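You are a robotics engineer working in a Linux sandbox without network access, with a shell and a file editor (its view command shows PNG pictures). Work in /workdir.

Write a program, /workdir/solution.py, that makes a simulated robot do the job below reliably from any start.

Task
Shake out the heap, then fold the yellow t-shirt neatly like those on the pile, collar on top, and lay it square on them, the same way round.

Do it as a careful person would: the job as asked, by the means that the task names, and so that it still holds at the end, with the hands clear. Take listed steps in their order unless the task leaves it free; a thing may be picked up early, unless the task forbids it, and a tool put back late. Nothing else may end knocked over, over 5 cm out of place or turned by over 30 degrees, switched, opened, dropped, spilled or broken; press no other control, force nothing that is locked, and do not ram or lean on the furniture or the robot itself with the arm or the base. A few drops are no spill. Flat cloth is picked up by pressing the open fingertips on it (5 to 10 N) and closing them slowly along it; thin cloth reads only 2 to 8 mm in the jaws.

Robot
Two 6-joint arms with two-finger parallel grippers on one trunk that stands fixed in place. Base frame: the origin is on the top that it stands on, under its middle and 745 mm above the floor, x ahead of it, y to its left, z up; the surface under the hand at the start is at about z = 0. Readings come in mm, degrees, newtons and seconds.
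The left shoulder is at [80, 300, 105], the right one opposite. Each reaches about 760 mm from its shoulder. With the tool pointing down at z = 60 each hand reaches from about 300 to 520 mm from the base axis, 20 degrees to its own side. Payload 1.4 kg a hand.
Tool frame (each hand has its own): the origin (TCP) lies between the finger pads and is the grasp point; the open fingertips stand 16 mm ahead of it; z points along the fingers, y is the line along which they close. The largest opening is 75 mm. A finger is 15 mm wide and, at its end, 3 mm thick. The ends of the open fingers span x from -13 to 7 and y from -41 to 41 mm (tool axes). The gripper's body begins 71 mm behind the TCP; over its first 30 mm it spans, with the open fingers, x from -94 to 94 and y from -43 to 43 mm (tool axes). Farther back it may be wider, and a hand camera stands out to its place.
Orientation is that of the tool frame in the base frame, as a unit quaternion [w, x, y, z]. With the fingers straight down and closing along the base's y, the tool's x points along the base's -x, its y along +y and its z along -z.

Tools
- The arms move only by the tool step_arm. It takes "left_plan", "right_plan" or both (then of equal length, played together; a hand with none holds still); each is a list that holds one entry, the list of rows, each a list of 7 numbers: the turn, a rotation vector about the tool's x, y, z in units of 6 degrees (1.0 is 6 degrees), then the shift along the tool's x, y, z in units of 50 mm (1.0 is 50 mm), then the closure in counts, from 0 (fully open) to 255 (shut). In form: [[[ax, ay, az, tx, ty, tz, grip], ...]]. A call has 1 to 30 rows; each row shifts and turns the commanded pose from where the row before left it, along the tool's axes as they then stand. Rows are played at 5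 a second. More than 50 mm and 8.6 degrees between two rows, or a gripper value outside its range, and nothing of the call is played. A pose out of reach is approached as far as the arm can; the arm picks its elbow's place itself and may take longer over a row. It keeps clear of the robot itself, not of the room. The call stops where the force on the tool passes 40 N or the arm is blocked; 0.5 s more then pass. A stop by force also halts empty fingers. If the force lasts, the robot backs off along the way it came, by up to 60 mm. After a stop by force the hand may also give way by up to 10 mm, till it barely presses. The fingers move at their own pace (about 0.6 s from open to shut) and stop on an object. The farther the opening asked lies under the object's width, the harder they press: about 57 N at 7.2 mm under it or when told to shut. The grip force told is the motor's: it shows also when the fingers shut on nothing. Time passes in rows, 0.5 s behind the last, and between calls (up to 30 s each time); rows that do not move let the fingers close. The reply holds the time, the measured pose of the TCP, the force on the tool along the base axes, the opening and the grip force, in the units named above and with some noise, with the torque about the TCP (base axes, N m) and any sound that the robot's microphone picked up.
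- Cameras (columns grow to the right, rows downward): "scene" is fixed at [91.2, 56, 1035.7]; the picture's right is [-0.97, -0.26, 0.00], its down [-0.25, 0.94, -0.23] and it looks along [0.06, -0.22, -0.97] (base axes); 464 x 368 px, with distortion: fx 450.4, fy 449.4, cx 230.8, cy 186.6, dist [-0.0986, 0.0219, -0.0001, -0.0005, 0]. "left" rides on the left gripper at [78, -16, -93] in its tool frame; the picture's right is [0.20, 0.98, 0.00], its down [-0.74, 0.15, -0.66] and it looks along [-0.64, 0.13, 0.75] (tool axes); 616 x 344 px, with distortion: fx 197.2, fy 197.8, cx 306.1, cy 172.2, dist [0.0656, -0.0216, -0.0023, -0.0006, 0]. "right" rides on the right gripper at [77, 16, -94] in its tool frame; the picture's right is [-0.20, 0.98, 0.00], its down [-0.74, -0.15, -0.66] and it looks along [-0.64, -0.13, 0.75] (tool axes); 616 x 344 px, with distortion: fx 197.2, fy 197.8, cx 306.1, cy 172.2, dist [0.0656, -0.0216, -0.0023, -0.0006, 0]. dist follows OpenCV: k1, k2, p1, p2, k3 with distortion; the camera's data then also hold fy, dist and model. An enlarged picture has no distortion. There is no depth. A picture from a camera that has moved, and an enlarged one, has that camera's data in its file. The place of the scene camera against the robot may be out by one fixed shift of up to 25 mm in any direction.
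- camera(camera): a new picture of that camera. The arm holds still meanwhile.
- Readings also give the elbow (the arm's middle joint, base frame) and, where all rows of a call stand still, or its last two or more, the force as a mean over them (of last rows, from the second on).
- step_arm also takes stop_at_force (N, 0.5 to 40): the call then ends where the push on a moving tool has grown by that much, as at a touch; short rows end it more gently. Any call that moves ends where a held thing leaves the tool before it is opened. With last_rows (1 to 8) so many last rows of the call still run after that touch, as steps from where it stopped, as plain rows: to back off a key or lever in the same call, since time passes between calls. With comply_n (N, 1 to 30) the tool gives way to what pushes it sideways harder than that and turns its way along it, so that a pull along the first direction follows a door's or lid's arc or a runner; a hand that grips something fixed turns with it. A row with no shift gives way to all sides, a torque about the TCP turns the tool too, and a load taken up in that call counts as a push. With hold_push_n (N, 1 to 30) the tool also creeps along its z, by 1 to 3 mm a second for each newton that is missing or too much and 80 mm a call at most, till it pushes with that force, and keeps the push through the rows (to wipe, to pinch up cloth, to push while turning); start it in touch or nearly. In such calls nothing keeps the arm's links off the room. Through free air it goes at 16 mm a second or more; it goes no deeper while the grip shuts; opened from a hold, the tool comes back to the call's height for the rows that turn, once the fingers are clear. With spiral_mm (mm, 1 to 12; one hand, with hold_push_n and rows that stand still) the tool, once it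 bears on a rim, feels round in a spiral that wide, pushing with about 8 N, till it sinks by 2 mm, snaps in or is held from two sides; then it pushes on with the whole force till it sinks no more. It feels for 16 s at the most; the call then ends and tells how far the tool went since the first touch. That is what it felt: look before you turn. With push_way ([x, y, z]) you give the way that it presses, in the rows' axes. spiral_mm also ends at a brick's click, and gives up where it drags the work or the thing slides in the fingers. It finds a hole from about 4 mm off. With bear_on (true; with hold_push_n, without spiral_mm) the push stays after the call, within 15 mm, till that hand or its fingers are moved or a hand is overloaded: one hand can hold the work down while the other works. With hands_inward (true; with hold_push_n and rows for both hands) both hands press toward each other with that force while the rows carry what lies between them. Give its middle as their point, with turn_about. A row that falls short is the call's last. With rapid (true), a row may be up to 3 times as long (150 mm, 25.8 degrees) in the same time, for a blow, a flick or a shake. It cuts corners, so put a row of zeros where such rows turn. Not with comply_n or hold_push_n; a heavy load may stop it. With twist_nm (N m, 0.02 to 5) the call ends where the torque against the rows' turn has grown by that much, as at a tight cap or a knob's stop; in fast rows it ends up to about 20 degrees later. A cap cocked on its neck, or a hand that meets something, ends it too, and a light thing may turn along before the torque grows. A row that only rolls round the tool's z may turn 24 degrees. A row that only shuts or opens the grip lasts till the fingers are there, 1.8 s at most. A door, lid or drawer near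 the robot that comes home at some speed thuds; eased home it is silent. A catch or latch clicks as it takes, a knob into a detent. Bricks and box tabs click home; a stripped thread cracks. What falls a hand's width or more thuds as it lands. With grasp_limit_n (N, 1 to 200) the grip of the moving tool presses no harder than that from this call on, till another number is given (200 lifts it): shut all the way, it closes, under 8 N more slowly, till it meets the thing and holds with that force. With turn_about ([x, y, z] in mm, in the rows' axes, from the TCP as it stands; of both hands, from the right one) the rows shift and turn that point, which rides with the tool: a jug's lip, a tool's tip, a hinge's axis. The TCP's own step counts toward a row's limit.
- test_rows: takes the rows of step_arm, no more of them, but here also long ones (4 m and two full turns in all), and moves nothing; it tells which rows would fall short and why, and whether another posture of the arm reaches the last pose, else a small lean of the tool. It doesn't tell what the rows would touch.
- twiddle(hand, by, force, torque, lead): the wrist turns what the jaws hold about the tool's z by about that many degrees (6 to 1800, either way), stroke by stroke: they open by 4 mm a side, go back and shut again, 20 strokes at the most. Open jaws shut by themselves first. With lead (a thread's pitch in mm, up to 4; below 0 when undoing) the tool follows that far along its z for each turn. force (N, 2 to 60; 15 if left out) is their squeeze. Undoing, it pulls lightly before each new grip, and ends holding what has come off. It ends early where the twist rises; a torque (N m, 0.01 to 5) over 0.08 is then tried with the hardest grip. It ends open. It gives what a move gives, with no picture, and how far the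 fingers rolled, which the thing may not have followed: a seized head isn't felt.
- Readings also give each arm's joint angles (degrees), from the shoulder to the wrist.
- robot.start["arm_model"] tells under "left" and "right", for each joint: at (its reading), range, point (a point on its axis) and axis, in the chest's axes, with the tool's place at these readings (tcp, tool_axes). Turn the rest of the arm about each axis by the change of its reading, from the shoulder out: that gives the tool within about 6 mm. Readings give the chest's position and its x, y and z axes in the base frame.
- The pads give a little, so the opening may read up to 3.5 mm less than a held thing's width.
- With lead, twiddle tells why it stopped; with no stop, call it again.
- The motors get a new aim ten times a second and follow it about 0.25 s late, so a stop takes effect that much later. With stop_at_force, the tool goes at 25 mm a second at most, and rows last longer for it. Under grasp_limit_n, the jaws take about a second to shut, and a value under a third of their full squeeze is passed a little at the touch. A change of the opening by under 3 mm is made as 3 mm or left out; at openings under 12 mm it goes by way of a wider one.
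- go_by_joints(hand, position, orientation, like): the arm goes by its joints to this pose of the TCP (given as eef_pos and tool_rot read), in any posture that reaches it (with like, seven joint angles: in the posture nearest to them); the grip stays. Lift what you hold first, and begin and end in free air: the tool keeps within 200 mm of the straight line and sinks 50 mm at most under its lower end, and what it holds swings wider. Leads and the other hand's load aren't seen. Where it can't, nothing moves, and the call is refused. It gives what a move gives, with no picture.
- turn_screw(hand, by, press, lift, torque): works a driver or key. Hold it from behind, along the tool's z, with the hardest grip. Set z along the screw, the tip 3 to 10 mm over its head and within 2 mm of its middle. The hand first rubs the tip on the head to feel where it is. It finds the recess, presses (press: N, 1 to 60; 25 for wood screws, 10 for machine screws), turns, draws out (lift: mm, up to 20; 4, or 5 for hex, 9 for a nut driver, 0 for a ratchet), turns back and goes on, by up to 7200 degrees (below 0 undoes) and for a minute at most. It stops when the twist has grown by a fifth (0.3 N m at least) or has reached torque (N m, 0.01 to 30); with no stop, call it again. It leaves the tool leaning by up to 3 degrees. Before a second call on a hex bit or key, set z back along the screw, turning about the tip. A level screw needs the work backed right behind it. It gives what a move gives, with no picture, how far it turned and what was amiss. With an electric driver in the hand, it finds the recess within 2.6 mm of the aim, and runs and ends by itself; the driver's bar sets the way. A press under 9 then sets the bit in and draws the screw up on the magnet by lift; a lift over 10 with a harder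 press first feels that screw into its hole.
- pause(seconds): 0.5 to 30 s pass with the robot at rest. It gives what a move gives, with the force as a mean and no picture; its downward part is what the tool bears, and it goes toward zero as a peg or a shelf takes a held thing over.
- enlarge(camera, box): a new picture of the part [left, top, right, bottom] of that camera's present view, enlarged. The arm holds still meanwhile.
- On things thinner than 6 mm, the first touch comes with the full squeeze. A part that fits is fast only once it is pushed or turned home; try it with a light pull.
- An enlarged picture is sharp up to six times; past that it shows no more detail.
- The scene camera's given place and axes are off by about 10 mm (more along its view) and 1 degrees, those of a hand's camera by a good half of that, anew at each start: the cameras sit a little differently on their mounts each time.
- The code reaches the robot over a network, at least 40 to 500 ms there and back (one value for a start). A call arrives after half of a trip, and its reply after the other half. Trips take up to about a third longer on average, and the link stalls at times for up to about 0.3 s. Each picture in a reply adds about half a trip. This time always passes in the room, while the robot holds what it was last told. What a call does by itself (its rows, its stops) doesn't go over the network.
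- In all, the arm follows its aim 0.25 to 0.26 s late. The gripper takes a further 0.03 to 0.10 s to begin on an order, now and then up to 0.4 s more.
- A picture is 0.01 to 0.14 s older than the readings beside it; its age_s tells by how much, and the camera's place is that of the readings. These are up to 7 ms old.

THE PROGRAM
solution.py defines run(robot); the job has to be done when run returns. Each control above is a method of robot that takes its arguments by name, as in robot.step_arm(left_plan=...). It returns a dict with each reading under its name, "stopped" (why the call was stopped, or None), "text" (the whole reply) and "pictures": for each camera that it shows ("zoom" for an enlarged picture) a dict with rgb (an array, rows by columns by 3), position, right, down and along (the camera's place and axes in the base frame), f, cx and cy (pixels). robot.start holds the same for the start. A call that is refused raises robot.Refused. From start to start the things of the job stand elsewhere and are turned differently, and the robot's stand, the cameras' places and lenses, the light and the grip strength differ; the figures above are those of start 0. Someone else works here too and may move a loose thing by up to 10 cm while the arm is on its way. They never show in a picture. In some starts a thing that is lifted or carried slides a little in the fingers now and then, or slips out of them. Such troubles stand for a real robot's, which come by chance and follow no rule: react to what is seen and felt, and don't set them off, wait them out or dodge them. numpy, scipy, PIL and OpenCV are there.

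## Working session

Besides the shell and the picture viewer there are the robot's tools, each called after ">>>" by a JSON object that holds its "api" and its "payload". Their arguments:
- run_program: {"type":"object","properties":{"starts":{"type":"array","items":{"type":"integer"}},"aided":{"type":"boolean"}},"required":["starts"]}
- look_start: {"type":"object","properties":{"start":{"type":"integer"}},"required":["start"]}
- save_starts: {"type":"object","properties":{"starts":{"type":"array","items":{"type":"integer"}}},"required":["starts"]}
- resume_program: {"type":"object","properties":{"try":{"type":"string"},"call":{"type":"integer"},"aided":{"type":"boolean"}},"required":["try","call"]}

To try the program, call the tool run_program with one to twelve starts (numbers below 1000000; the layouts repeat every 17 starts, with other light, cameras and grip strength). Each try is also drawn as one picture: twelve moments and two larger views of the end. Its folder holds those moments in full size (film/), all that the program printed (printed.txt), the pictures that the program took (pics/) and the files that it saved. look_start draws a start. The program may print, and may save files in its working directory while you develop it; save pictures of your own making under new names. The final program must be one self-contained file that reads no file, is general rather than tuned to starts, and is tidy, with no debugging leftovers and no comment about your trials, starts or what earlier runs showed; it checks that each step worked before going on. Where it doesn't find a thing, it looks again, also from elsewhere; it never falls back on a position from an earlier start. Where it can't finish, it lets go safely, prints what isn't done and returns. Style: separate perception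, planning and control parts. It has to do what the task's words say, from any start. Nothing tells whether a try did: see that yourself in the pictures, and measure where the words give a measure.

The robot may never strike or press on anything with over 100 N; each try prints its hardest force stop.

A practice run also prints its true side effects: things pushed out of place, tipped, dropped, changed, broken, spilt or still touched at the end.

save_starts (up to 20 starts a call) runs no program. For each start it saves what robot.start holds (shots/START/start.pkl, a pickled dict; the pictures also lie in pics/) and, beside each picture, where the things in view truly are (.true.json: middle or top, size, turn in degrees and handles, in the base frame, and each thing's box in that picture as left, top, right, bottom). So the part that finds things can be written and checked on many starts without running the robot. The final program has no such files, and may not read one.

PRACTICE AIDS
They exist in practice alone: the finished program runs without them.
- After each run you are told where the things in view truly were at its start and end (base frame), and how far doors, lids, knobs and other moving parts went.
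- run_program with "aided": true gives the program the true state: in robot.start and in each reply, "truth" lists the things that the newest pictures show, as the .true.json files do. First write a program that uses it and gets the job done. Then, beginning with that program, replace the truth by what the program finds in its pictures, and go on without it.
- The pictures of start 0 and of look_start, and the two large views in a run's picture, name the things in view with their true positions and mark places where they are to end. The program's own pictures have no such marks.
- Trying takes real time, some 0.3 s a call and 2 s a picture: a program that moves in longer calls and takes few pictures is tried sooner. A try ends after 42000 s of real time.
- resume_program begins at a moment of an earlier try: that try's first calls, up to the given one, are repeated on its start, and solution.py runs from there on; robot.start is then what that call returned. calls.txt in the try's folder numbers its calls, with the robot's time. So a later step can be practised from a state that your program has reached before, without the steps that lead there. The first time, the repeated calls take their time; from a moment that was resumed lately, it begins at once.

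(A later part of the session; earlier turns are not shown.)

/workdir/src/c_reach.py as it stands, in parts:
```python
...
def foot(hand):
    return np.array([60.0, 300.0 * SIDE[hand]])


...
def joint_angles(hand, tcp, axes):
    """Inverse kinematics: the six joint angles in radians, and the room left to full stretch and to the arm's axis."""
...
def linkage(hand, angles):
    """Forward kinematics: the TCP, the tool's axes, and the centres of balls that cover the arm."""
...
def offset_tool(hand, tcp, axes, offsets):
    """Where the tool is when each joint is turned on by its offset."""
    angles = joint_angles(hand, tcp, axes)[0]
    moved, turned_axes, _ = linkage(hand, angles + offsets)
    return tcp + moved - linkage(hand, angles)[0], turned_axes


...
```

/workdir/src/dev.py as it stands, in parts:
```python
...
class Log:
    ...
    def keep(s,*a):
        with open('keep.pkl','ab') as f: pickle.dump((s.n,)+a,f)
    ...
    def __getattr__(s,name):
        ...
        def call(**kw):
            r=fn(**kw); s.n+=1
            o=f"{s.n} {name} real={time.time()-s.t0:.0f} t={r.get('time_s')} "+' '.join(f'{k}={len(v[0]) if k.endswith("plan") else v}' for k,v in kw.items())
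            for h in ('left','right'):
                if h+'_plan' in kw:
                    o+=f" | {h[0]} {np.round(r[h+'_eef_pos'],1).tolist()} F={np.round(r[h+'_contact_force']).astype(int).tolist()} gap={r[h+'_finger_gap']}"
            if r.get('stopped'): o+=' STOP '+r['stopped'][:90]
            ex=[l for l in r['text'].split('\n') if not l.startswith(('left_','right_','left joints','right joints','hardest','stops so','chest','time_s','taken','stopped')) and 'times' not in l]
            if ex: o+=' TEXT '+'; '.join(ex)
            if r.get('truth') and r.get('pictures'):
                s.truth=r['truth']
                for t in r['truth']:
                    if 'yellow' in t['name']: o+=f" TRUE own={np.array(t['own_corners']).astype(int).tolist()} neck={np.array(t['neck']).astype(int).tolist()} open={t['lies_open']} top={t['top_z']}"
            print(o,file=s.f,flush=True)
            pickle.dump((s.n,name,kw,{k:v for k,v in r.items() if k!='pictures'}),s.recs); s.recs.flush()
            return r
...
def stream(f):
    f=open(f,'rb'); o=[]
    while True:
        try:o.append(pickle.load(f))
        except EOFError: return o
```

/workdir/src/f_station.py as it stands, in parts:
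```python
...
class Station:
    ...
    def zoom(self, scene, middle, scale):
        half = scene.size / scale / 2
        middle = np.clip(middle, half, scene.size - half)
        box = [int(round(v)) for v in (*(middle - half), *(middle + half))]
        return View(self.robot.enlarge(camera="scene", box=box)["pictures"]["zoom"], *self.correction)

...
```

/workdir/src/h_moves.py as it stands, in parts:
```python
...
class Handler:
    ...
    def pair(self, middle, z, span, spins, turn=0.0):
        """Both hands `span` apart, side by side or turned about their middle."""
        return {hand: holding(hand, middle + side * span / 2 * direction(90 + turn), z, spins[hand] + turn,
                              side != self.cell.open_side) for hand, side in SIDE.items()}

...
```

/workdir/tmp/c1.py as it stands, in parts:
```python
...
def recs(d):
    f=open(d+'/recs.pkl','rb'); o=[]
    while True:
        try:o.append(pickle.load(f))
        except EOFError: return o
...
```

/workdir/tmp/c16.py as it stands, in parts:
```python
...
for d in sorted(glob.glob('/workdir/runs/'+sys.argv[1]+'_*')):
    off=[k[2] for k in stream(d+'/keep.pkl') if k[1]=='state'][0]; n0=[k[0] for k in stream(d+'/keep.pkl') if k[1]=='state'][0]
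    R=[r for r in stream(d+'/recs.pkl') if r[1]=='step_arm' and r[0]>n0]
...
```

>>> {"api": "run_program", "payload": {"starts": [0,5,13,10,7,3], "aided": true}}

```text
start 0: the program ran to its end; ended at 132 s after 68 calls; force stops 0; side effects: none; picture: runs/015_start0/film.png
truly, at the start (base frame, mm): yellow t-shirt middle [237.0, -42.0, 28.0], its own corners (two of the hem, then the upper outer ends) [[299.0, -62.0, 2.0], [273.0, 26.0, 2.0], [243.0, 54.0, 1.0], [279.0, -126.0, 1.0]], the middle of its top edge [137.0, -19.0, 2.0], 21% lying open; folded pink t-shirt middle [345.0, -627.0, 39.0], turned 105.0 degrees; folded green t-shirt middle [335.0, -640.0, 18.0], turned 102.0 degrees; shirt board middle [341.0, -633.0, 4.0], turned 103.0 degrees
truly, at the end (base frame, mm): yellow t-shirt middle [406.0, -632.0, 78.0], its own corners (two of the hem, then the upper outer ends) [[445.0, -613.0, 61.0], [425.0, -574.0, 54.0], [389.0, -555.0, 51.0], [460.0, -678.0, 43.0]], the middle of its top edge [379.0, -625.0, 51.0], 15% lying open; folded pink t-shirt middle [375.0, -604.0, 39.0], turned 104.0 degrees; folded green t-shirt middle [365.0, -616.0, 18.0], turned 101.0 degrees; shirt board middle [371.0, -610.0, 4.0], turned 102.0 degrees

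start 5: the program ran to its end; ended at 118 s after 62 calls; force stops 0; side effects: none; picture: runs/015_start5/film.png
truly, at the start (base frame, mm): yellow t-shirt middle [187.0, 80.0, 28.0], its own corners (two of the hem, then the upper outer ends) [[245.0, 50.0, 2.0], [234.0, 142.0, 2.0], [209.0, 174.0, 1.0], [214.0, -9.0, 1.0]], the middle of its top edge [93.0, 120.0, 2.0], 21% lying open; folded pink t-shirt middle [309.0, -489.0, 39.0], turned 89.0 degrees; folded green t-shirt middle [299.0, -491.0, 18.0], turned 86.0 degrees; shirt board middle [303.0, -493.0, 4.0], turned 88.0 degrees
truly, at the end (base frame, mm): yellow t-shirt middle [323.0, -482.0, 76.0], its own corners (two of the hem, then the upper outer ends) [[379.0, -503.0, 63.0], [365.0, -449.0, 81.0], [353.0, -399.0, 56.0], [390.0, -494.0, 51.0]], the middle of its top edge [306.0, -448.0, 54.0], 16% lying open; folded pink t-shirt middle [304.0, -449.0, 39.0], turned 89.0 degrees; folded green t-shirt middle [294.0, -452.0, 18.0], turned 86.0 degrees; shirt board middle [298.0, -454.0, 4.0], turned 88.0 degrees

start 13: the program ran to its end; ended at 87 s after 44 calls; force stops 0; side effects: none; picture: runs/015_start13/film.png
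truly, at the start (base frame, mm): yellow t-shirt middle [180.0, -20.0, 28.0], its own corners (two of the hem, then the upper outer ends) [[241.0, -44.0, 2.0], [222.0, 46.0, 2.0], [194.0, 76.0, 1.0], [216.0, -106.0, 1.0]], the middle of its top edge [83.0, 10.0, 2.0], 20% lying open; folded pink t-shirt middle [403.0, -598.0, 39.0], turned 60.0 degrees; folded green t-shirt middle [395.0, -601.0, 18.0], turned 58.0 degrees; shirt board middle [396.0, -599.0, 4.0], turned 59.0 degrees
truly, at the end (base frame, mm): yellow t-shirt middle [180.0, -20.0, 28.0], its own corners (two of the hem, then the upper outer ends) [[241.0, -44.0, 2.0], [222.0, 46.0, 2.0], [194.0, 76.0, 1.0], [216.0, -106.0, 1.0]], the middle of its top edge [83.0, 10.0, 2.0], 20% lying open; folded pink t-shirt middle [403.0, -598.0, 39.0], turned 60.0 degrees; folded green t-shirt middle [395.0, -601.0, 18.0], turned 58.0 degrees; shirt board middle [396.0, -599.0, 4.0], turned 59.0 degrees

start 10: the program ran to its end; ended at 102 s after 57 calls; force stops 0; side effects: shirt board was pushed out of place; picture: runs/015_start10/film.png
truly, at the start (base frame, mm): yellow t-shirt middle [233.0, 32.0, 28.0], its own corners (two of the hem, then the upper outer ends) [[170.0, 49.0, 2.0], [199.0, -38.0, 2.0], [230.0, -65.0, 1.0], [188.0, 114.0, 1.0]], the middle of its top edge [333.0, 12.0, 2.0], 20% lying open; folded pink t-shirt middle [96.0, 604.0, 39.0], turned -92.0 degrees; folded green t-shirt middle [106.0, 605.0, 18.0], turned -94.0 degrees; shirt board middle [101.0, 608.0, 4.0], turned -93.0 degrees
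truly, at the end (base frame, mm): yellow t-shirt middle [156.0, 570.0, 31.0], its own corners (two of the hem, then the upper outer ends) [[186.0, 538.0, 28.0], [133.0, 534.0, 71.0], [150.0, 508.0, 35.0], [212.0, 540.0, 27.0]], the middle of its top edge [222.0, 523.0, 13.0], 15% lying open; folded pink t-shirt middle [373.0, 348.0, 39.0], turned -90.0 degrees; folded green t-shirt middle [376.0, 354.0, 18.0], turned -93.0 degrees; shirt board middle [370.0, 356.0, 4.0], turned -91.0 degrees

start 7: the program ran to its end; ended at 50 s after 35 calls; force stops 0; side effects: none; picture: runs/015_start7/film.png
truly, at the start (base frame, mm): yellow t-shirt middle [325.0, 90.0, 28.0], its own corners (two of the hem, then the upper outer ends) [[260.0, 91.0, 2.0], [309.0, 14.0, 2.0], [346.0, -5.0, 1.0], [262.0, 158.0, 1.0]], the middle of its top edge [427.0, 94.0, 2.0], 21% lying open; folded pink t-shirt middle [172.0, 663.0, 39.0], turned -69.0 degrees; folded green t-shirt middle [181.0, 672.0, 18.0], turned -72.0 degrees; shirt board middle [175.0, 670.0, 4.0], turned -70.0 degrees
truly, at the end (base frame, mm): yellow t-shirt middle [325.0, 90.0, 28.0], its own corners (two of the hem, then the upper outer ends) [[260.0, 91.0, 2.0], [309.0, 14.0, 2.0], [346.0, -5.0, 1.0], [262.0, 158.0, 1.0]], the middle of its top edge [427.0, 94.0, 2.0], 21% lying open

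start 3: the program ran to its end; ended at 99 s after 53 calls; force stops 0; side effects: none; picture: runs/015_start3/film.png
truly, at the start (base frame, mm): yellow t-shirt middle [270.0, 39.0, 28.0], its own corners (two of the hem, then the upper outer ends) [[205.0, 37.0, 2.0], [259.0, -38.0, 2.0], [296.0, -54.0, 1.0], [203.0, 104.0, 1.0]], the middle of its top edge [372.0, 50.0, 2.0], 20% lying open; folded pink t-shirt middle [94.0, 536.0, 39.0], turned -92.0 degrees; folded green t-shirt middle [104.0, 537.0, 18.0], turned -95.0 degrees; shirt board middle [100.0, 540.0, 4.0], turned -93.0 degrees
truly, at the end (base frame, mm): yellow t-shirt middle [143.0, 531.0, 74.0], its own corners (two of the hem, then the upper outer ends) [[161.0, 546.0, 52.0], [145.0, 481.0, 51.0], [142.0, 443.0, 51.0], [145.0, 583.0, 57.0]], the middle of its top edge [223.0, 489.0, 51.0], 18% lying open; folded pink t-shirt middle [122.0, 517.0, 39.0], turned -93.0 degrees; folded green t-shirt middle [132.0, 517.0, 18.0], turned -95.0 degrees; shirt board middle [127.0, 521.0, 4.0], turned -94.0 degrees
```

```bash
cd /workdir && sed -n '/# before/,$p' runs/015_start13/log.txt | cut -c1-420 | grep -v "^ *File\|^    \|\^\|^left_\|^right_\|^chest" | head -30; for s in 0 5 10 3; do echo == $s; grep "hold_push_n\|# after\|# lifted\|# pile" runs/015_start$s/log.txt | sed 's/array//g' | cut -c1-330; done
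```

```text
# before {'left': array([ 2.4, -0.2,  2.9]), 'right': array([0.1, 0.2, 1.9])}
43 step_arm real=269 t=86.5 left_plan=9 right_plan=9 hold_push_n=7 | l [457.4, 226.3, 15.5] F=[1, 0, 9] gap=0.0 | r [445.4, -232.8, 14.9] F=[-3, -1, 5] gap=0.0
# time_s: 86.5
left joints allow a turn about the tool's z of: [130.0, -110.0]
right joints allow a turn about the tool's z of: [110.0, -130.0]
# Traceback (most recent call last):
KeyError: 'left_eef_pos'

== 0
# pile [('t-s', [237.0, -42.0, 28.0], None), ('pin', [345.0, -627.0, 39.0], 105.0), ('gre', [335.0, -640.0, 18.0], 102.0), ('oar', [341.0, -633.0, 4.0], 103.0)]
51 step_arm real=318 t=94.6 right_plan=24 hold_push_n=14 | r [396.1, -339.8, 55.1] F=[2, -7, 22] gap=74.5
# after push {'left': ([ 0. , -0.9, -0.3]), 'right': ([ 27.3, -19.6, -10.5])}
# lifted {'left': ([ 0. , -0.9, -0.3]), 'right': ([  7.6,  -4.6, -18.3])}
# pile [('t-s', [237.0, -42.0, 28.0], None), ('pin', [400.0, -332.0, 39.0], 95.0), ('gre', [387.0, -340.0, 18.0], 92.0), ('oar', [394.0, -338.0, 4.0], 94.0)]
64 step_arm real=1424 t=122.3 right_plan=24 hold_push_n=14 | r [344.0, -619.1, 63.3] F=[0, 7, 13] gap=74.8
# after push {'left': ([ 0.1, -0.9, -0.3]), 'right': ([  8.6,  11.7, -16.3])}
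# lifted {'left': ([ 0.1, -0.9, -0.3]), 'right': ([  0.8,   0.8, -23.2])}
# pile [('t-s', [406.0, -632.0, 78.0], None), ('pin', [375.0, -604.0, 39.0], 104.0), ('gre', [365.0, -616.0, 18.0], 101.0), ('oar', [371.0, -610.0, 4.0], 102.0)]
== 5
# pile [('t-s', [187.0, 80.0, 28.0], None), ('pin', [309.0, -489.0, 39.0], 89.0), ('gre', [299.0, -491.0, 18.0], 86.0), ('oar', [303.0, -493.0, 4.0], 88.0)]
45 step_arm real=275 t=83.6 right_plan=24 hold_push_n=20 | r [358.9, -331.6, 58.7] F=[-2, -9, 23] gap=73.7
# after push {'left': ([-0.1, -0.6,  2.5]), 'right': ([-12.9, -11.7,  -6.7])}
# lifted {'left': ([-0.1, -0.6,  2.5]), 'right': ([  0.3,  -0.4, -17.5])}
# pile [('t-s', [187.0, 80.0, 28.0], None), ('pin', [359.0, -330.0, 39.0], 91.0), ('gre', [349.0, -334.0, 18.0], 88.0), ('oar', [353.0, -336.0, 4.0], 89.0)]
58 step_arm real=1427 t=110.3 right_plan=24 hold_push_n=20 | r [302.3, -471.2, 74.6] F=[6, 7, 22] gap=74.1
# after push {'left': ([-0.1, -0.4,  2.6]), 'right': ([-1.7, 22.2, -3.2])}
# lifted {'left': ([-0.1, -0.4,  2.6]), 'right': ([  2.6,   3.2, -13.7])}
# pile [('t-s', [323.0, -482.0, 76.0], None), ('pin', [304.0, -449.0, 39.0], 89.0), ('gre', [294.0, -452.0, 18.0], 86.0), ('oar', [298.0, -454.0, 4.0], 88.0)]
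== 10
# pile [('t-s', [233.0, 32.0, 28.0], None), ('pin', [96.0, 604.0, 39.0], -92.0), ('gre', [106.0, 605.0, 18.0], -94.0), ('oar', [101.0, 608.0, 4.0], -93.0)]
40 step_arm real=236 t=71.3 left_plan=24 hold_push_n=14 | l [397.5, 349.8, 60.5] F=[-4, 7, 22] gap=74.4
# after push {'left': ([-7.8, 14.7, -7.2]), 'right': ([-1.7,  0.4,  0.8])}
# lifted {'left': ([ -2.1,   7.3, -19. ]), 'right': ([-1.7,  0.4,  0.7])}
# pile [('t-s', [233.0, 32.0, 28.0], None), ('pin', [373.0, 348.0, 39.0], -90.0), ('gre', [376.0, 354.0, 18.0], -93.0), ('oar', [370.0, 356.0, 4.0], -91.0)]
53 step_arm real=1283 t=95.3 left_plan=24 hold_push_n=14 | l [113.8, 611.6, 37.4] F=[3, 1, 9] gap=74.7
# after push {'left': ([  7.9,  -4.3, -43.2]), 'right': ([-1.7,  0.5,  0.6])}
# lifted {'left': ([  4.5,   2. , -47.3]), 'right': ([-1.7,  0.4,  0.6])}
# pile [('t-s', [156.0, 570.0, 31.0], None), ('pin', [373.0, 348.0, 39.0], -90.0), ('gre', [376.0, 354.0, 18.0], -93.0), ('oar', [370.0, 356.0, 4.0], -91.0)]
== 3
# pile [('t-s', [270.0, 39.0, 28.0], None), ('pin', [94.0, 536.0, 39.0], -92.0), ('gre', [104.0, 537.0, 18.0], -95.0), ('oar', [100.0, 540.0, 4.0], -93.0)]
36 step_arm real=237 t=67.6 left_plan=24 hold_push_n=20 | l [383.7, 339.5, 58.1] F=[-6, 7, 21] gap=74.5
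# after push {'left': ([-9.5,  3.3, -7.9]), 'right': ([ 1.2, -0.5,  0.9])}
# lifted {'left': ([  1.3,  -0.5, -17.4]), 'right': ([ 1.2, -0.4,  0.9])}
# pile [('t-s', [270.0, 39.0, 28.0], None), ('pin', [384.0, 343.0, 39.0], -91.0), ('gre', [394.0, 345.0, 18.0], -94.0), ('oar', [388.0, 348.0, 4.0], -93.0)]
49 step_arm real=1328 t=91.0 left_plan=24 hold_push_n=20 | l [117.6, 532.7, 75.5] F=[8, -1, 23] gap=74.5
# after push {'left': ([17.3, -1. , -1.9]), 'right': ([ 1.2, -0.5,  0.8])}
# lifted {'left': ([ 5.3,  0.5, -8.2]), 'right': ([ 1.2, -0.5,  0.8])}
# pile [('t-s', [143.0, 531.0, 74.0], None), ('pin', [122.0, 517.0, 39.0], -93.0), ('gre', [132.0, 517.0, 18.0], -95.0), ('oar', [127.0, 521.0, 4.0], -94.0)]
```

```bash
cd /workdir
sed -i "s/if h+'_plan' in kw:/if h+'_plan' in kw and h+'_eef_pos' in r:/" src/dev.py
cat > tmp/c18.py <<'E'
import sys,glob,pickle; sys.path.insert(0,'/workdir/src')
from f_station import *
from dev import stream
np.set_printoptions(precision=2)
def jac(h,q):
    t,R,_=linkage(h,q); t2,R2,_=linkage(h,q+1e-5*np.eye(6))
    return np.c_[(t2-t)/1000,Rotation.from_matrix(R2@R.T).as_rotvec()].T/1e-5
D=[]
for d in sorted(glob.glob('/workdir/runs/013_*')):
    aim={}
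    for n,name,kw,r in stream(d+'/recs.pkl'):
        if name!='step_arm': continue
        for h in SIDE:
            p,R=np.array(r[h+'_eef_pos']),Rotation.from_quat(r[h+'_tool_rot'],scalar_first=True)
            if r['stopped'] or 'out of reach' in r['text']:
                if h+'_plan' in kw: aim[h]=(p,R)
                continue
            if h in aim and h+'_plan' in kw:
                a,B=aim[h]
                for w in np.array(kw[h+'_plan'][0]): a=a+B.apply(w[3:6]*50); B=B*Rotation.from_rotvec(w[:3]*6,degrees=True)
                aim[h]=(a,B); q=joint_angles(h,p,R.as_matrix())[0]; qc=joint_angles(h,a,B.as_matrix())[0]; J=jac(h,q); W=np.r_[r[h+'_contact_force'],r[h+'_ft_torque']]
                D.append((q-qc,J.T@W,J,W,p-a,d[-2:],np.linalg.norm(p[:2]-foot(h))))
dq=np.array([d[0] for d in D]);tau=np.array([d[1] for d in D]); W=np.array([d[3] for d in D]); E=np.array([d[4] for d in D]); rad=np.array([d[6] for d in D])
ok=np.linalg.norm(E,axis=1)<25
c=(dq*tau)[ok].sum(0)/(tau**2)[ok].sum(0); print(len(D),'K',1/c,'corr',[round(np.corrcoef(dq[ok,k],tau[ok,k])[0,1],2) for k in range(6)])
P=np.array([d[2][:3]@(c*d[1])*1000 for d in D]); m=(W[:,2]>6)&ok; print(m.sum(),'raw',E[m].mean(0),E[m].std(0),'res',(E-P)[m].mean(0),(E-P)[m].std(0)); m=(abs(W[:,2])<4)&ok; print('free',E[m].std(0),(E-P)[m].std(0),'tau90',np.percentile(abs(tau[m]),90,axis=0))
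for lo,hi in ((100,220),(220,300),(300,400),(400,500),(500,700)):
    m=(W[:,2]>6)&ok&(rad>lo)&(rad<hi); print(lo,m.sum(),W[m,2].sum()/E[m,2].sum(), np.mean([1/(d[2][2]**2@c*1000) for d,k in zip(D,m) if k]))
E
python tmp/c18.py
```

```text
1067 K [37435.84 13747.82   214.83   212.57    51.31    67.63] corr [np.float64(0.0), np.float64(0.01), np.float64(0.14), np.float64(0.11), np.float64(0.23), np.float64(0.05)]
148 raw [ 3.21 -0.32  4.83] [6.74 5.25 2.62] res [ 0.28 -0.41  1.37] [7.1  4.44 2.58]
free [5.22 3.56 2.42] [5.33 3.55 2.52] tau90 [0.54 0.66 1.05 0.79 0.21 0.12]
100 34 4.532734155344509 4.095276482867089
220 27 2.8136071406769556 3.447516387996625
300 22 2.4520982473919917 4.212649336835756
400 54 1.762059834925158 2.932641276389395
500 11 0.925464071976352 1.843260387741289
```

>>> {"api": "run_program", "payload": {"starts": [13,7], "aided": true}}

```text
start 13: the program ran to its end; ended at 142 s after 69 calls; force stops 0; side effects: shirt board was pushed out of place; picture: runs/016_start13/film.png
truly, at the start (base frame, mm): yellow t-shirt middle [180.0, -20.0, 28.0], its own corners (two of the hem, then the upper outer ends) [[241.0, -44.0, 2.0], [222.0, 46.0, 2.0], [194.0, 76.0, 1.0], [216.0, -106.0, 1.0]], the middle of its top edge [83.0, 10.0, 2.0], 20% lying open; folded pink t-shirt middle [403.0, -598.0, 39.0], turned 60.0 degrees; folded green t-shirt middle [395.0, -601.0, 18.0], turned 58.0 degrees; shirt board middle [396.0, -599.0, 4.0], turned 59.0 degrees
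truly, at the end (base frame, mm): yellow t-shirt middle [180.0, -20.0, 28.0], its own corners (two of the hem, then the upper outer ends) [[241.0, -44.0, 2.0], [222.0, 46.0, 2.0], [194.0, 76.0, 1.0], [216.0, -106.0, 1.0]], the middle of its top edge [83.0, 10.0, 2.0], 20% lying open; folded pink t-shirt middle [451.0, -566.0, 39.0], turned 84.0 degrees; folded green t-shirt middle [433.0, -554.0, 18.0], turned 76.0 degrees; shirt board middle [436.0, -558.0, 4.0], turned 77.0 degrees

start 7: the program ran to its end; ended at 99 s after 61 calls; force stops 0; side effects: shirt board was pushed out of place; picture: runs/016_start7/film.png
truly, at the start (base frame, mm): yellow t-shirt middle [325.0, 90.0, 28.0], its own corners (two of the hem, then the upper outer ends) [[260.0, 91.0, 2.0], [309.0, 14.0, 2.0], [346.0, -5.0, 1.0], [262.0, 158.0, 1.0]], the middle of its top edge [427.0, 94.0, 2.0], 21% lying open; folded pink t-shirt middle [172.0, 663.0, 39.0], turned -69.0 degrees; folded green t-shirt middle [181.0, 672.0, 18.0], turned -72.0 degrees; shirt board middle [175.0, 670.0, 4.0], turned -70.0 degrees
truly, at the end (base frame, mm): yellow t-shirt middle [325.0, 90.0, 28.0], its own corners (two of the hem, then the upper outer ends) [[260.0, 91.0, 2.0], [309.0, 14.0, 2.0], [346.0, -5.0, 1.0], [262.0, 158.0, 1.0]], the middle of its top edge [427.0, 94.0, 2.0], 21% lying open; folded pink t-shirt middle [206.0, 518.0, 39.0], turned -20.0 degrees; folded green t-shirt middle [197.0, 525.0, 18.0], turned -22.0 degrees; shirt board middle [186.0, 518.0, 4.0], turned -20.0 degrees
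```

```bash
cd /workdir && for s in 13 7; do echo == $s; sed -n '/# before/,$p' runs/016_start$s/log.txt | sed 's/array//g' | cut -c1-250 | grep -v "^left_\|^right_\|^chest\|joints allow\|camera\|time_s\|rapid" | grep -v "plan=[1-3] " ; done; python - <<'E'
import cv2,glob,numpy as np
fs=[sorted(glob.glob(f'/workdir/runs/{r}/pics/*zoom.png'))[-1] for r in ('016_start13','016_start7','015_start0','015_start5','015_start10','015_start3')]
ims=[cv2.resize(cv2.imread(f),(464,368)) for f in fs]
cv2.imwrite('/workdir/tmp/a.png',np.vstack([np.hstack(ims[:3]),np.hstack(ims[3:])]))
E
```

```text
== 13
# before {'left': ([1.6, 1.2, 3. ]), 'right': ([ 0.7, -0.4,  2.5])}
43 step_arm real=352 t=85.8 left_plan=9 right_plan=9 hold_push_n=7 | l [457.6, 229.0, 15.8] F=[-2, 1, 4] gap=0.0 | r [445.8, -232.7, 14.9] F=[3, -1, 9] gap=0.0
# every row is in reach
# after push {'left': ([ 2.1,  2.3, -5. ]), 'right': ([ 0.8, -2.5, -4.8])}
# lifted {'left': ([  0.9,   2.4, -10.2]), 'right': ([  1.6,   1. , -10.1])}
# before {'left': ([ 0.9, -1.3,  3.4]), 'right': ([-1.5, -2. ,  3.3])}
48 step_arm real=394 t=95.3 left_plan=9 right_plan=9 hold_push_n=7 | l [235.3, 247.6, 21.0] F=[0, -2, 7] gap=0.0 | r [229.1, -255.1, 16.1] F=[2, -2, 9] gap=0.0
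# every row is in reach
# after push {'left': ([ 1.2, -0.9,  4.1]), 'right': ([-1.9, -4.7, -2.6])}
# lifted {'left': ([ 1.8, -1.2,  1.5]), 'right': ([-0.5, -2.3, -5.9])}
# pile [('t-s', [180.0, -20.0, 28.0], None), ('pin', [403.0, -598.0, 39.0], 60.0), ('gre', [395.0, -601.0, 18.0], 58.0), ('oar', [396.0, -599.0, 4.0], 59.0)]
# slide [[ 392.5 -596.3   66.9  -38.2   12.6   -9.9]
 [ 367.8 -319.7   66.6   -7.2    7.9   -1. ]]
56 step_arm real=495 t=115.0 right_plan=24 hold_push_n=20 | r [413.9, -332.7, 50.0] F=[3, -8, 23] gap=74.2
# after push {'left': ([-0.8, -1.9,  1.8]), 'right': ([ 49. , -15.5, -16.1])}
# lifted {'left': ([-0.8, -2. ,  1.8]), 'right': ([  6.6,  -2.7, -30.4])}
# pile [('t-s', [180.0, -20.0, 28.0], None), ('pin', [403.0, -320.0, 39.0], 78.0), ('gre', [394.0, -319.0, 18.0], 76.0), ('oar', [398.0, -324.0, 4.0], 77.0)]
# slide [[ 305.2 -207.6   24.6  -58.     4.2   -6.8]
 [ 343.8 -459.6   24.6  -76.     1.9   -7.8]]
65 step_arm real=596 t=133.8 right_plan=24 hold_push_n=20 | r [341.6, -434.2, 23.9] F=[0, 7, 16] gap=31.3
# after push {'left': ([-0.7, -2. ,  1.8]), 'right': ([-1. , 22.6, -1. ])}
# lifted {'left': ([-0.7, -2. ,  1.8]), 'right': ([ -0.5,   1.8, -12.2])}
# pile [('t-s', [180.0, -20.0, 28.0], None), ('pin', [451.0, -566.0, 39.0], 84.0), ('gre', [433.0, -554.0, 18.0], 76.0), ('oar', [436.0, -558.0, 4.0], 77.0)]
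== 7
# before {'left': ([0.8, 1. , 0.5]), 'right': ([ 1.3, -0.2,  1.9])}
34 step_arm real=265 t=49.9 left_plan=9 right_plan=9 hold_push_n=7 | l [464.9, 220.3, 15.6] F=[4, -1, 10] gap=0.0 | r [450.4, -230.2, 15.0] F=[0, 0, 6] gap=0.0
# every row is in reach
# after push {'left': ([ 1.4, -3.7, -6.6]), 'right': ([ 1.2, -0. , -4.1])}
# lifted {'left': ([  0.5,  -2.7, -13.1]), 'right': ([ 1.9,  0.3, -9.3])}
# before {'left': ([1.7, 5.4, 5.2]), 'right': ([ 0.6, -0.4,  3. ])}
40 step_arm real=311 t=60.6 left_plan=9 right_plan=9 hold_push_n=7 | l [249.4, 248.1, 17.7] F=[-1, 0, 8] gap=0.0 | r [230.6, -255.6, 16.8] F=[-3, -2, 12] gap=0.0
# every row is in reach
# after push {'left': ([ 2.1,  0.7, -0.6]), 'right': ([ 1.1, -0.4, -1.4])}
# lifted {'left': ([ 0. ,  2.1, -2.9]), 'right': ([ 2.4, -1.1, -3. ])}
# pile [('t-s', [325.0, 90.0, 28.0], None), ('pin', [172.0, 663.0, 39.0], -69.0), ('gre', [181.0, 672.0, 18.0], -72.0), ('oar', [175.0, 670.0, 4.0], -70.0)]
# slide [[173.6 668.3  66.6  49.7   5.2   6.1]
 [400.  340.   66.   29.7   0.    0. ]]
48 step_arm real=401 t=77.0 left_plan=24 hold_push_n=14 | l [419.1, 349.7, 60.6] F=[-2, 5, 14] gap=74.3
# after push {'left': ([ 5.4, 11.6, -8. ]), 'right': ([-1. ,  0.9, -0.4])}
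# lifted {'left': ([  5.,   5., -15.]), 'right': ([-1. ,  1. , -0.4])}
# pile [('t-s', [325.0, 90.0, 28.0], None), ('pin', [392.0, 356.0, 39.0], -88.0), ('gre', [398.0, 367.0, 18.0], -90.0), ('oar', [384.0, 375.0, 4.0], -88.0)]
# slide [[498.9 291.1  24.9 -43.   11.7 -10.9]
 [316.2 622.9  24.6 -25.   -7.3   3.4]]
57 step_arm real=478 t=91.0 left_plan=24 hold_push_n=14 | l [336.8, 618.7, 22.5] F=[1, -5, 8] gap=32.0
# after push {'left': ([  6.7, -11.2,  -3.3]), 'right': ([-1.1,  1. , -0.5])}
# lifted {'left': ([  8.7,  -7.2, -11.1]), 'right': ([-1.1,  0.9, -0.5])}
# pile [('t-s', [325.0, 90.0, 28.0], None), ('pin', [206.0, 518.0, 39.0], -20.0), ('gre', [197.0, 525.0, 18.0], -22.0), ('oar', [186.0, 518.0, 4.0], -20.0)]
```

View /workdir/tmp/a.png

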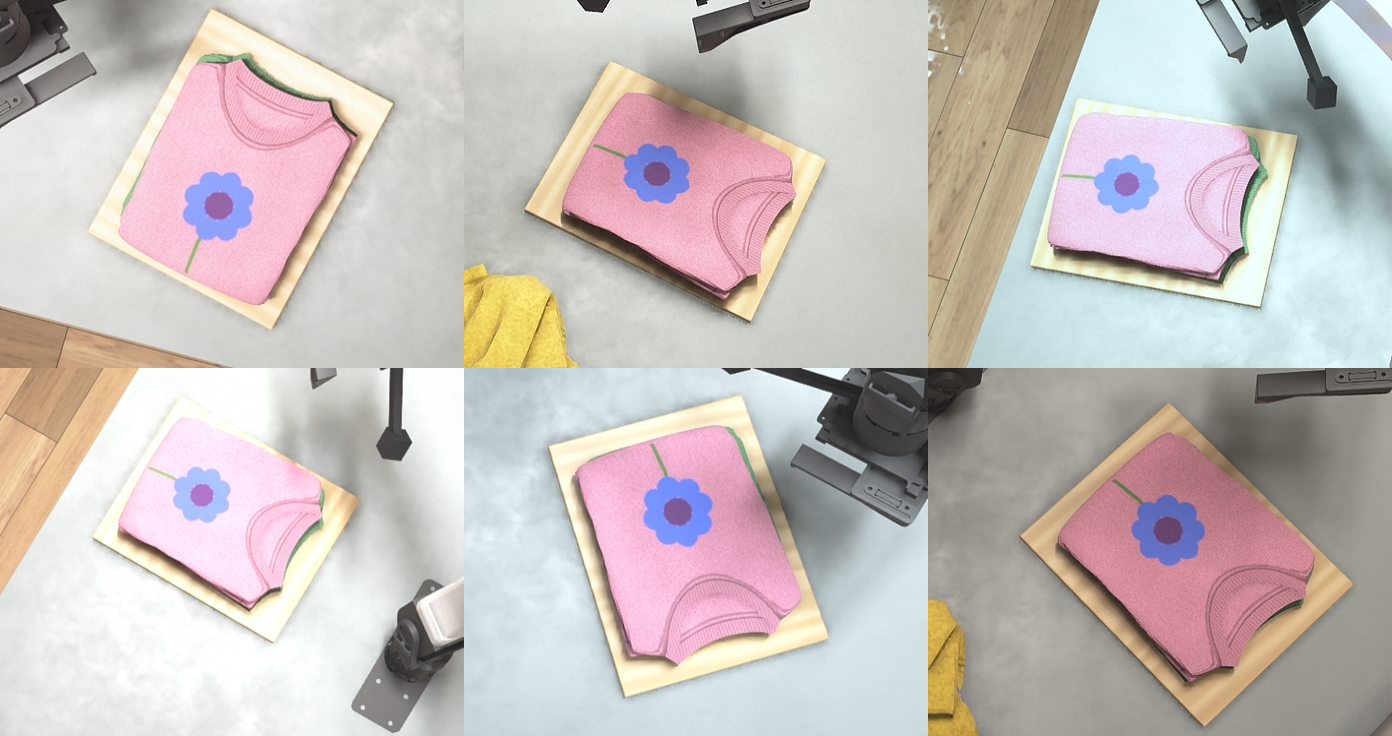

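```bash
cd /workdir
cat > tmp/c18.py <<'E'
import sys,glob,pickle; sys.path.insert(0,'/workdir/src')
from f_station import *
from dev import stream
np.set_printoptions(precision=2)
def jac(h,q):
    t,R,_=linkage(h,q); t2,R2,_=linkage(h,q+1e-5*np.eye(6))
    return np.c_[(t2-t)/1000,Rotation.from_matrix(R2@R.T).as_rotvec()].T/1e-5
D=[]
for d in sorted(glob.glob('/workdir/runs/01[34]_*')):
    last={}
    for n,name,kw,r in stream(d+'/recs.pkl'):
        if name!='step_arm': continue
        for h in SIDE:
            p,R=np.array(r[h+'_eef_pos']),Rotation.from_quat(r[h+'_tool_rot'],scalar_first=True); q=joint_angles(h,p,R.as_matrix())[0]; J=jac(h,q); W=np.r_[r[h+'_contact_force'],r[h+'_ft_torque']]
            if h in last and h+'_plan' in kw and not r['stopped']:
                a,B,q0,W0=last[h]; a0=a; B0=B
                for w in np.array(kw[h+'_plan'][0]): a=a+B.apply(w[3:6]*50); B=B*Rotation.from_rotvec(w[:3]*6,degrees=True)
                if np.linalg.norm(a-a0)<70 and W[2]-W0[2]>7 and abs(W0[2])<4: D.append((q-joint_angles(h,a,B.as_matrix())[0],J.T@(W-W0),J,W-W0,p-a))
            last[h]=(p,R,q,W)
dq=np.array([d[0] for d in D]);tau=np.array([d[1] for d in D]); E=np.array([d[4] for d in D])
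for d in D[:60:6]: print(np.degrees(d[0]),d[1],d[3],d[4])
c=(dq*tau).sum(0)/(tau**2).sum(0); print(len(D),'K',1/c,'corr',np.array([np.corrcoef(dq[:,k],tau[:,k])[0,1] for k in range(6)]))
P=np.array([d[2][:3]@(c*d[1])*1000 for d in D]); print(E.mean(0),E.std(0),(E-P).mean(0),(E-P).std(0))
E
python tmp/c18.py; python - <<'E'
import sys; sys.path.insert(0,'/workdir/src')
from dev import stream
R=stream('/workdir/runs/016_start13/recs.pkl')
for r in R:
    if r[0] in (55,56): print(r[3]['text'])
print([r[3] for r in R if r[1]=='test_rows'][0])
E
```

```text
[ 0.21 -0.55 -0.2   0.78 -1.25 -0.41] [ 0.88 -3.92 -3.37 -0.48 -0.61 -0.11] [ 3.7  -1.9  10.8  -0.14 -0.12  0.04] [-1.99 -1.21  6.02]
[-0.16 -0.68  0.24 -1.58 -0.82 -0.57] [ 0.15 -2.91 -2.45 -0.15 -0.24  0.07] [-1.1   2.9  11.7  -0.05 -0.28  0.01] [ 0.95 -6.16  3.78]
[ 0.12 -0.67  0.04 -0.08 -0.08  0.1 ] [ 0.08 -3.25 -1.15  0.63 -0.13  0.03] [-2.9  -2.7   7.8  -0.07 -0.22  0.  ] [0.18 1.3  5.05]
[-0.09 -0.76 -0.34  0.65  0.29 -0.03] [ 0.14 -3.2  -0.25  1.83  0.05 -0.29] [-2.3  -6.5   8.9  -0.21 -0.12 -0.01] [-0.12  0.05  7.46]
[-0.04 -0.74 -0.33  1.43  1.48  0.45] [-1.   -4.26 -3.36  0.07  0.47  0.01] [ 4.5   0.3  13.1   0.28 -0.14 -0.09] [-4.1   2.26  7.9 ]
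[ 0.33 -0.14 -0.92  1.34 -0.08  0.38] [-0.17 -3.31 -4.96 -0.04  0.06 -0.01] [ 1.1  -0.7  21.   -0.19  0.54  0.09] [-1.    0.55  3.97]
[-0.09 -0.11 -0.74  0.9  -0.23  0.16] [-0.58 -2.82 -2.32  0.15 -0.04 -0.03] [-2.4  -0.8  11.3  -0.09 -0.24 -0.03] [ 0.02 -1.43  3.33]
[-0.1  -0.37 -0.41  0.32  0.07 -0.09] [-0.42 -3.16 -1.9   0.11 -0.09 -0.  ] [ 0.1  -1.    8.   -0.08  0.18 -0.01] [ 1.07 -0.96  4.46]
[ 0.04 -0.56 -0.25 -0.83 -2.12 -0.  ] [ 0.9  -4.34 -3.25 -0.69 -0.36 -0.02] [-0.4   2.7  12.   -0.16  0.22 -0.1 ] [ 3.64 -6.5   7.9 ]
[-0.02 -0.23  0.04  0.03  0.05 -0.03] [ 0.59 -4.3  -3.01 -0.74 -0.06  0.01] [ 1.    1.9   8.8  -0.16  0.01  0.01] [ 0.08 -0.06  1.69]
77 K [391.4  553.57 557.28 184.12  30.5  154.37] corr [0.45 0.46 0.25 0.29 0.79 0.16]
[-0.01  0.19  4.49] [2.22 2.47 2.78] [-1.36 -0.    0.38] [2.37 3.19 2.05]
time_s: 109.2
left_eef_pos: [447.2, 305.4, 128.7]
left_tool_rot: [0.581, -0.006, 0.814, -0.015]
left_contact_force: [-0.2, 0.1, 0.1]
left_ft_torque: [0.0, 0.01, 0.0]
left_finger_gap: 0.0
left_grip_force: 44.1
left_joint angles: [-2.3, -15.8, 0.0, 145.7, -21.0, 86.6, 0.8]
left_elbow: [8.2, 297.9, 359.0]
right_eef_pos: [386.2, -591.2, 69.0]
right_tool_rot: [0.136, 0.34, 0.93, -0.021]
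right_contact_force: [-0.6, 0.5, 0.0]
right_ft_torque: [0.0, 0.04, -0.05]
right_finger_gap: 74.8
right_grip_force: 0.0
right_joint angles: [-43.0, 33.1, 0.0, 73.9, 57.7, 86.1, -2.3]
right_elbow: [180.0, -412.0, 326.0]
right joints allow a turn about the tool's z of: [120.0, -120.0]
chest position: [0.1, -0.1, 105.1]
chest axes: [[1.0, 0.0, 0.0], [0.0, 1.0, 0.0], [0.0, 0.0, 1.0]]
time_s: 115.0
left_eef_pos: [447.3, 305.5, 128.8]
left_tool_rot: [0.581, -0.005, 0.814, -0.016]
left_contact_force: [-1.9, -0.7, 0.3]
left_ft_torque: [0.02, 0.04, 0.0]
left_finger_gap: 0.0
left_grip_force: 44.5
left_joint angles: [-2.4, -15.8, 0.0, 145.7, -21.0, 86.6, 0.8]
left_elbow: [8.2, 297.9, 359.0]
right_eef_pos: [413.9, -332.7, 50.0]
right_tool_rot: [0.16, 0.093, 0.983, -0.003]
right_contact_force: [3.1, -8.1, 22.7]
right_ft_torque: [0.68, -0.27, -0.13]
right_finger_gap: 74.2
right_grip_force: 0.1
right_joint angles: [-5.8, 12.8, 0.0, 107.2, 41.5, 90.2, 5.0]
right_elbow: [138.0, -308.1, 362.0]
right joints allow a turn about the tool's z of: [120.0, -130.0]
chest position: [0.1, -0.1, 105.1]
chest axes: [[1.0, 0.0, 0.0003], [0.0, 1.0, -0.0002], [-0.0003, 0.0002, 1.0]]
{'stopped': None, 'text': 'every row is in reach', 'every row is in reach': '', 'truth': [{'name': 'yellow t-shirt', 'centre': [180.0, -20.0, 28.0], 'corners': [[264.0, -106.0, 13.0], [207.0, 89.0, 11.0], [69.0, 40.0, 8.0], [166.0, -119.0, 38.0]], 'top_z': 73.0, 'own_corners': [[241.0, -44.0, 2.0], [222.0, 46.0, 2.0], [194.0, 76.0, 1.0], [216.0, -106.0, 1.0]], 'lies_open': 0.2, 'neck': [83.0, 10.0, 2.0]}, {'name': 'folded pink t-shirt', 'centre': [403.0, -598.0, 39.0], 'size': [189.0, 229.0, 21.0], 'yaw': 60.0, 'tilt': 0, 'foot_top_z': [29.0, 50.0]}, {'name': 'folded green t-shirt', 'centre': [395.0, -601.0, 18.0], 'size': [189.0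, 229.0, 21.0], 'yaw': 58.0, 'tilt': 0, 'foot_top_z': [6.0, 30.0]}, {'name': 'shirt board', 'centre': [396.0, -599.0, 4.0], 'size': [220.0, 270.0, 8.0], 'yaw': 59.0, 'tilt': 0, 'foot_top_z': [0.0, 8.0]}]}
```

```bash
cd /workdir && cat > tmp/pin.py <<'E'
# pin.py RUN [fail|all] : close-ups of pinches, before and after
import sys,glob,re; sys.path.insert(0,'/workdir/src')
from f_station import *
from dev import stream
ims=[]
for d in sorted(glob.glob('/workdir/runs/'+sys.argv[1]+'*')):
    K=[k for k in stream(d+'/keep.pkl') if k[1]=='state'][0]; off=K[2]; n0=K[0]
    R=[r for r in stream(d+'/recs.pkl') if r[1]=='step_arm' and r[0]>n0]; M=sorted(glob.glob(d+'/map_*.png'))
    for a,b in zip(R,R[1:]):
        for h in SIDE:
            k=h+'_plan'
            if k in b[2] and a[3][h+'_finger_gap']>20 and b[2][k][0][-1][6]==255 and (b[3][h+'_finger_gap']<1.2 or sys.argv[2]=='all'):
                t,ax=offset_tool(h,np.array(a[3][h+'_eef_pos']),Rotation.from_quat(a[3][h+'_tool_rot'],scalar_first=True).as_matrix(),off[h]); t=t+16*ax[:,2]; g=a[3][h+'_finger_gap']/2
                i=max(j for j,m in enumerate(M) if int(m.split('map_')[1][:3])<=a[0]); pair=[]
                for m in (M[i],M[min(i+1,len(M)-1)]):
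                    im=cv2.getRectSubPix(cv2.imread(m),(120,120),(float(479-t[1]),float(699-t[0]))); im=cv2.resize(im,None,fx=1.5,fy=1.5,interpolation=cv2.INTER_CUBIC); pair.append(im)
                px=lambda p:(int(90-1.5*(p[1]-t[1])),int(90-1.5*(p[0]-t[0])))
                for q in (1,-1):
                    c=t+q*g*ax[:,1]; cv2.line(pair[0],px(c-6*ax[:,0]),px(c+6*ax[:,0]),(0,0,255),2); cv2.putText(pair[0],f'{c[2]-5.5*abs(ax[2,0]):.0f}',px(c+q*9*ax[:,1]),0,.4,(255,0,0))
                cv2.putText(pair[0],f"{d.split('start')[1]}:{a[0]}{h[0]} F{a[3][h+'_contact_force'][2]:.0f} g{b[3][h+'_finger_gap']}",(2,12),0,.45,(0,0,255)); cv2.putText(pair[1],(b[3]['stopped'] or '')[11:30],(2,12),0,.45,(0,0,255)); ims.append(np.hstack(pair))
while len(ims)%4: ims.append(ims[0]*0)
cv2.imwrite('/workdir/tmp/a.png',np.vstack([np.hstack(ims[i:i+4]) for i in range(0,len(ims),4)]))
E
python tmp/pin.py 013 fail
```

```text
(no output)
```

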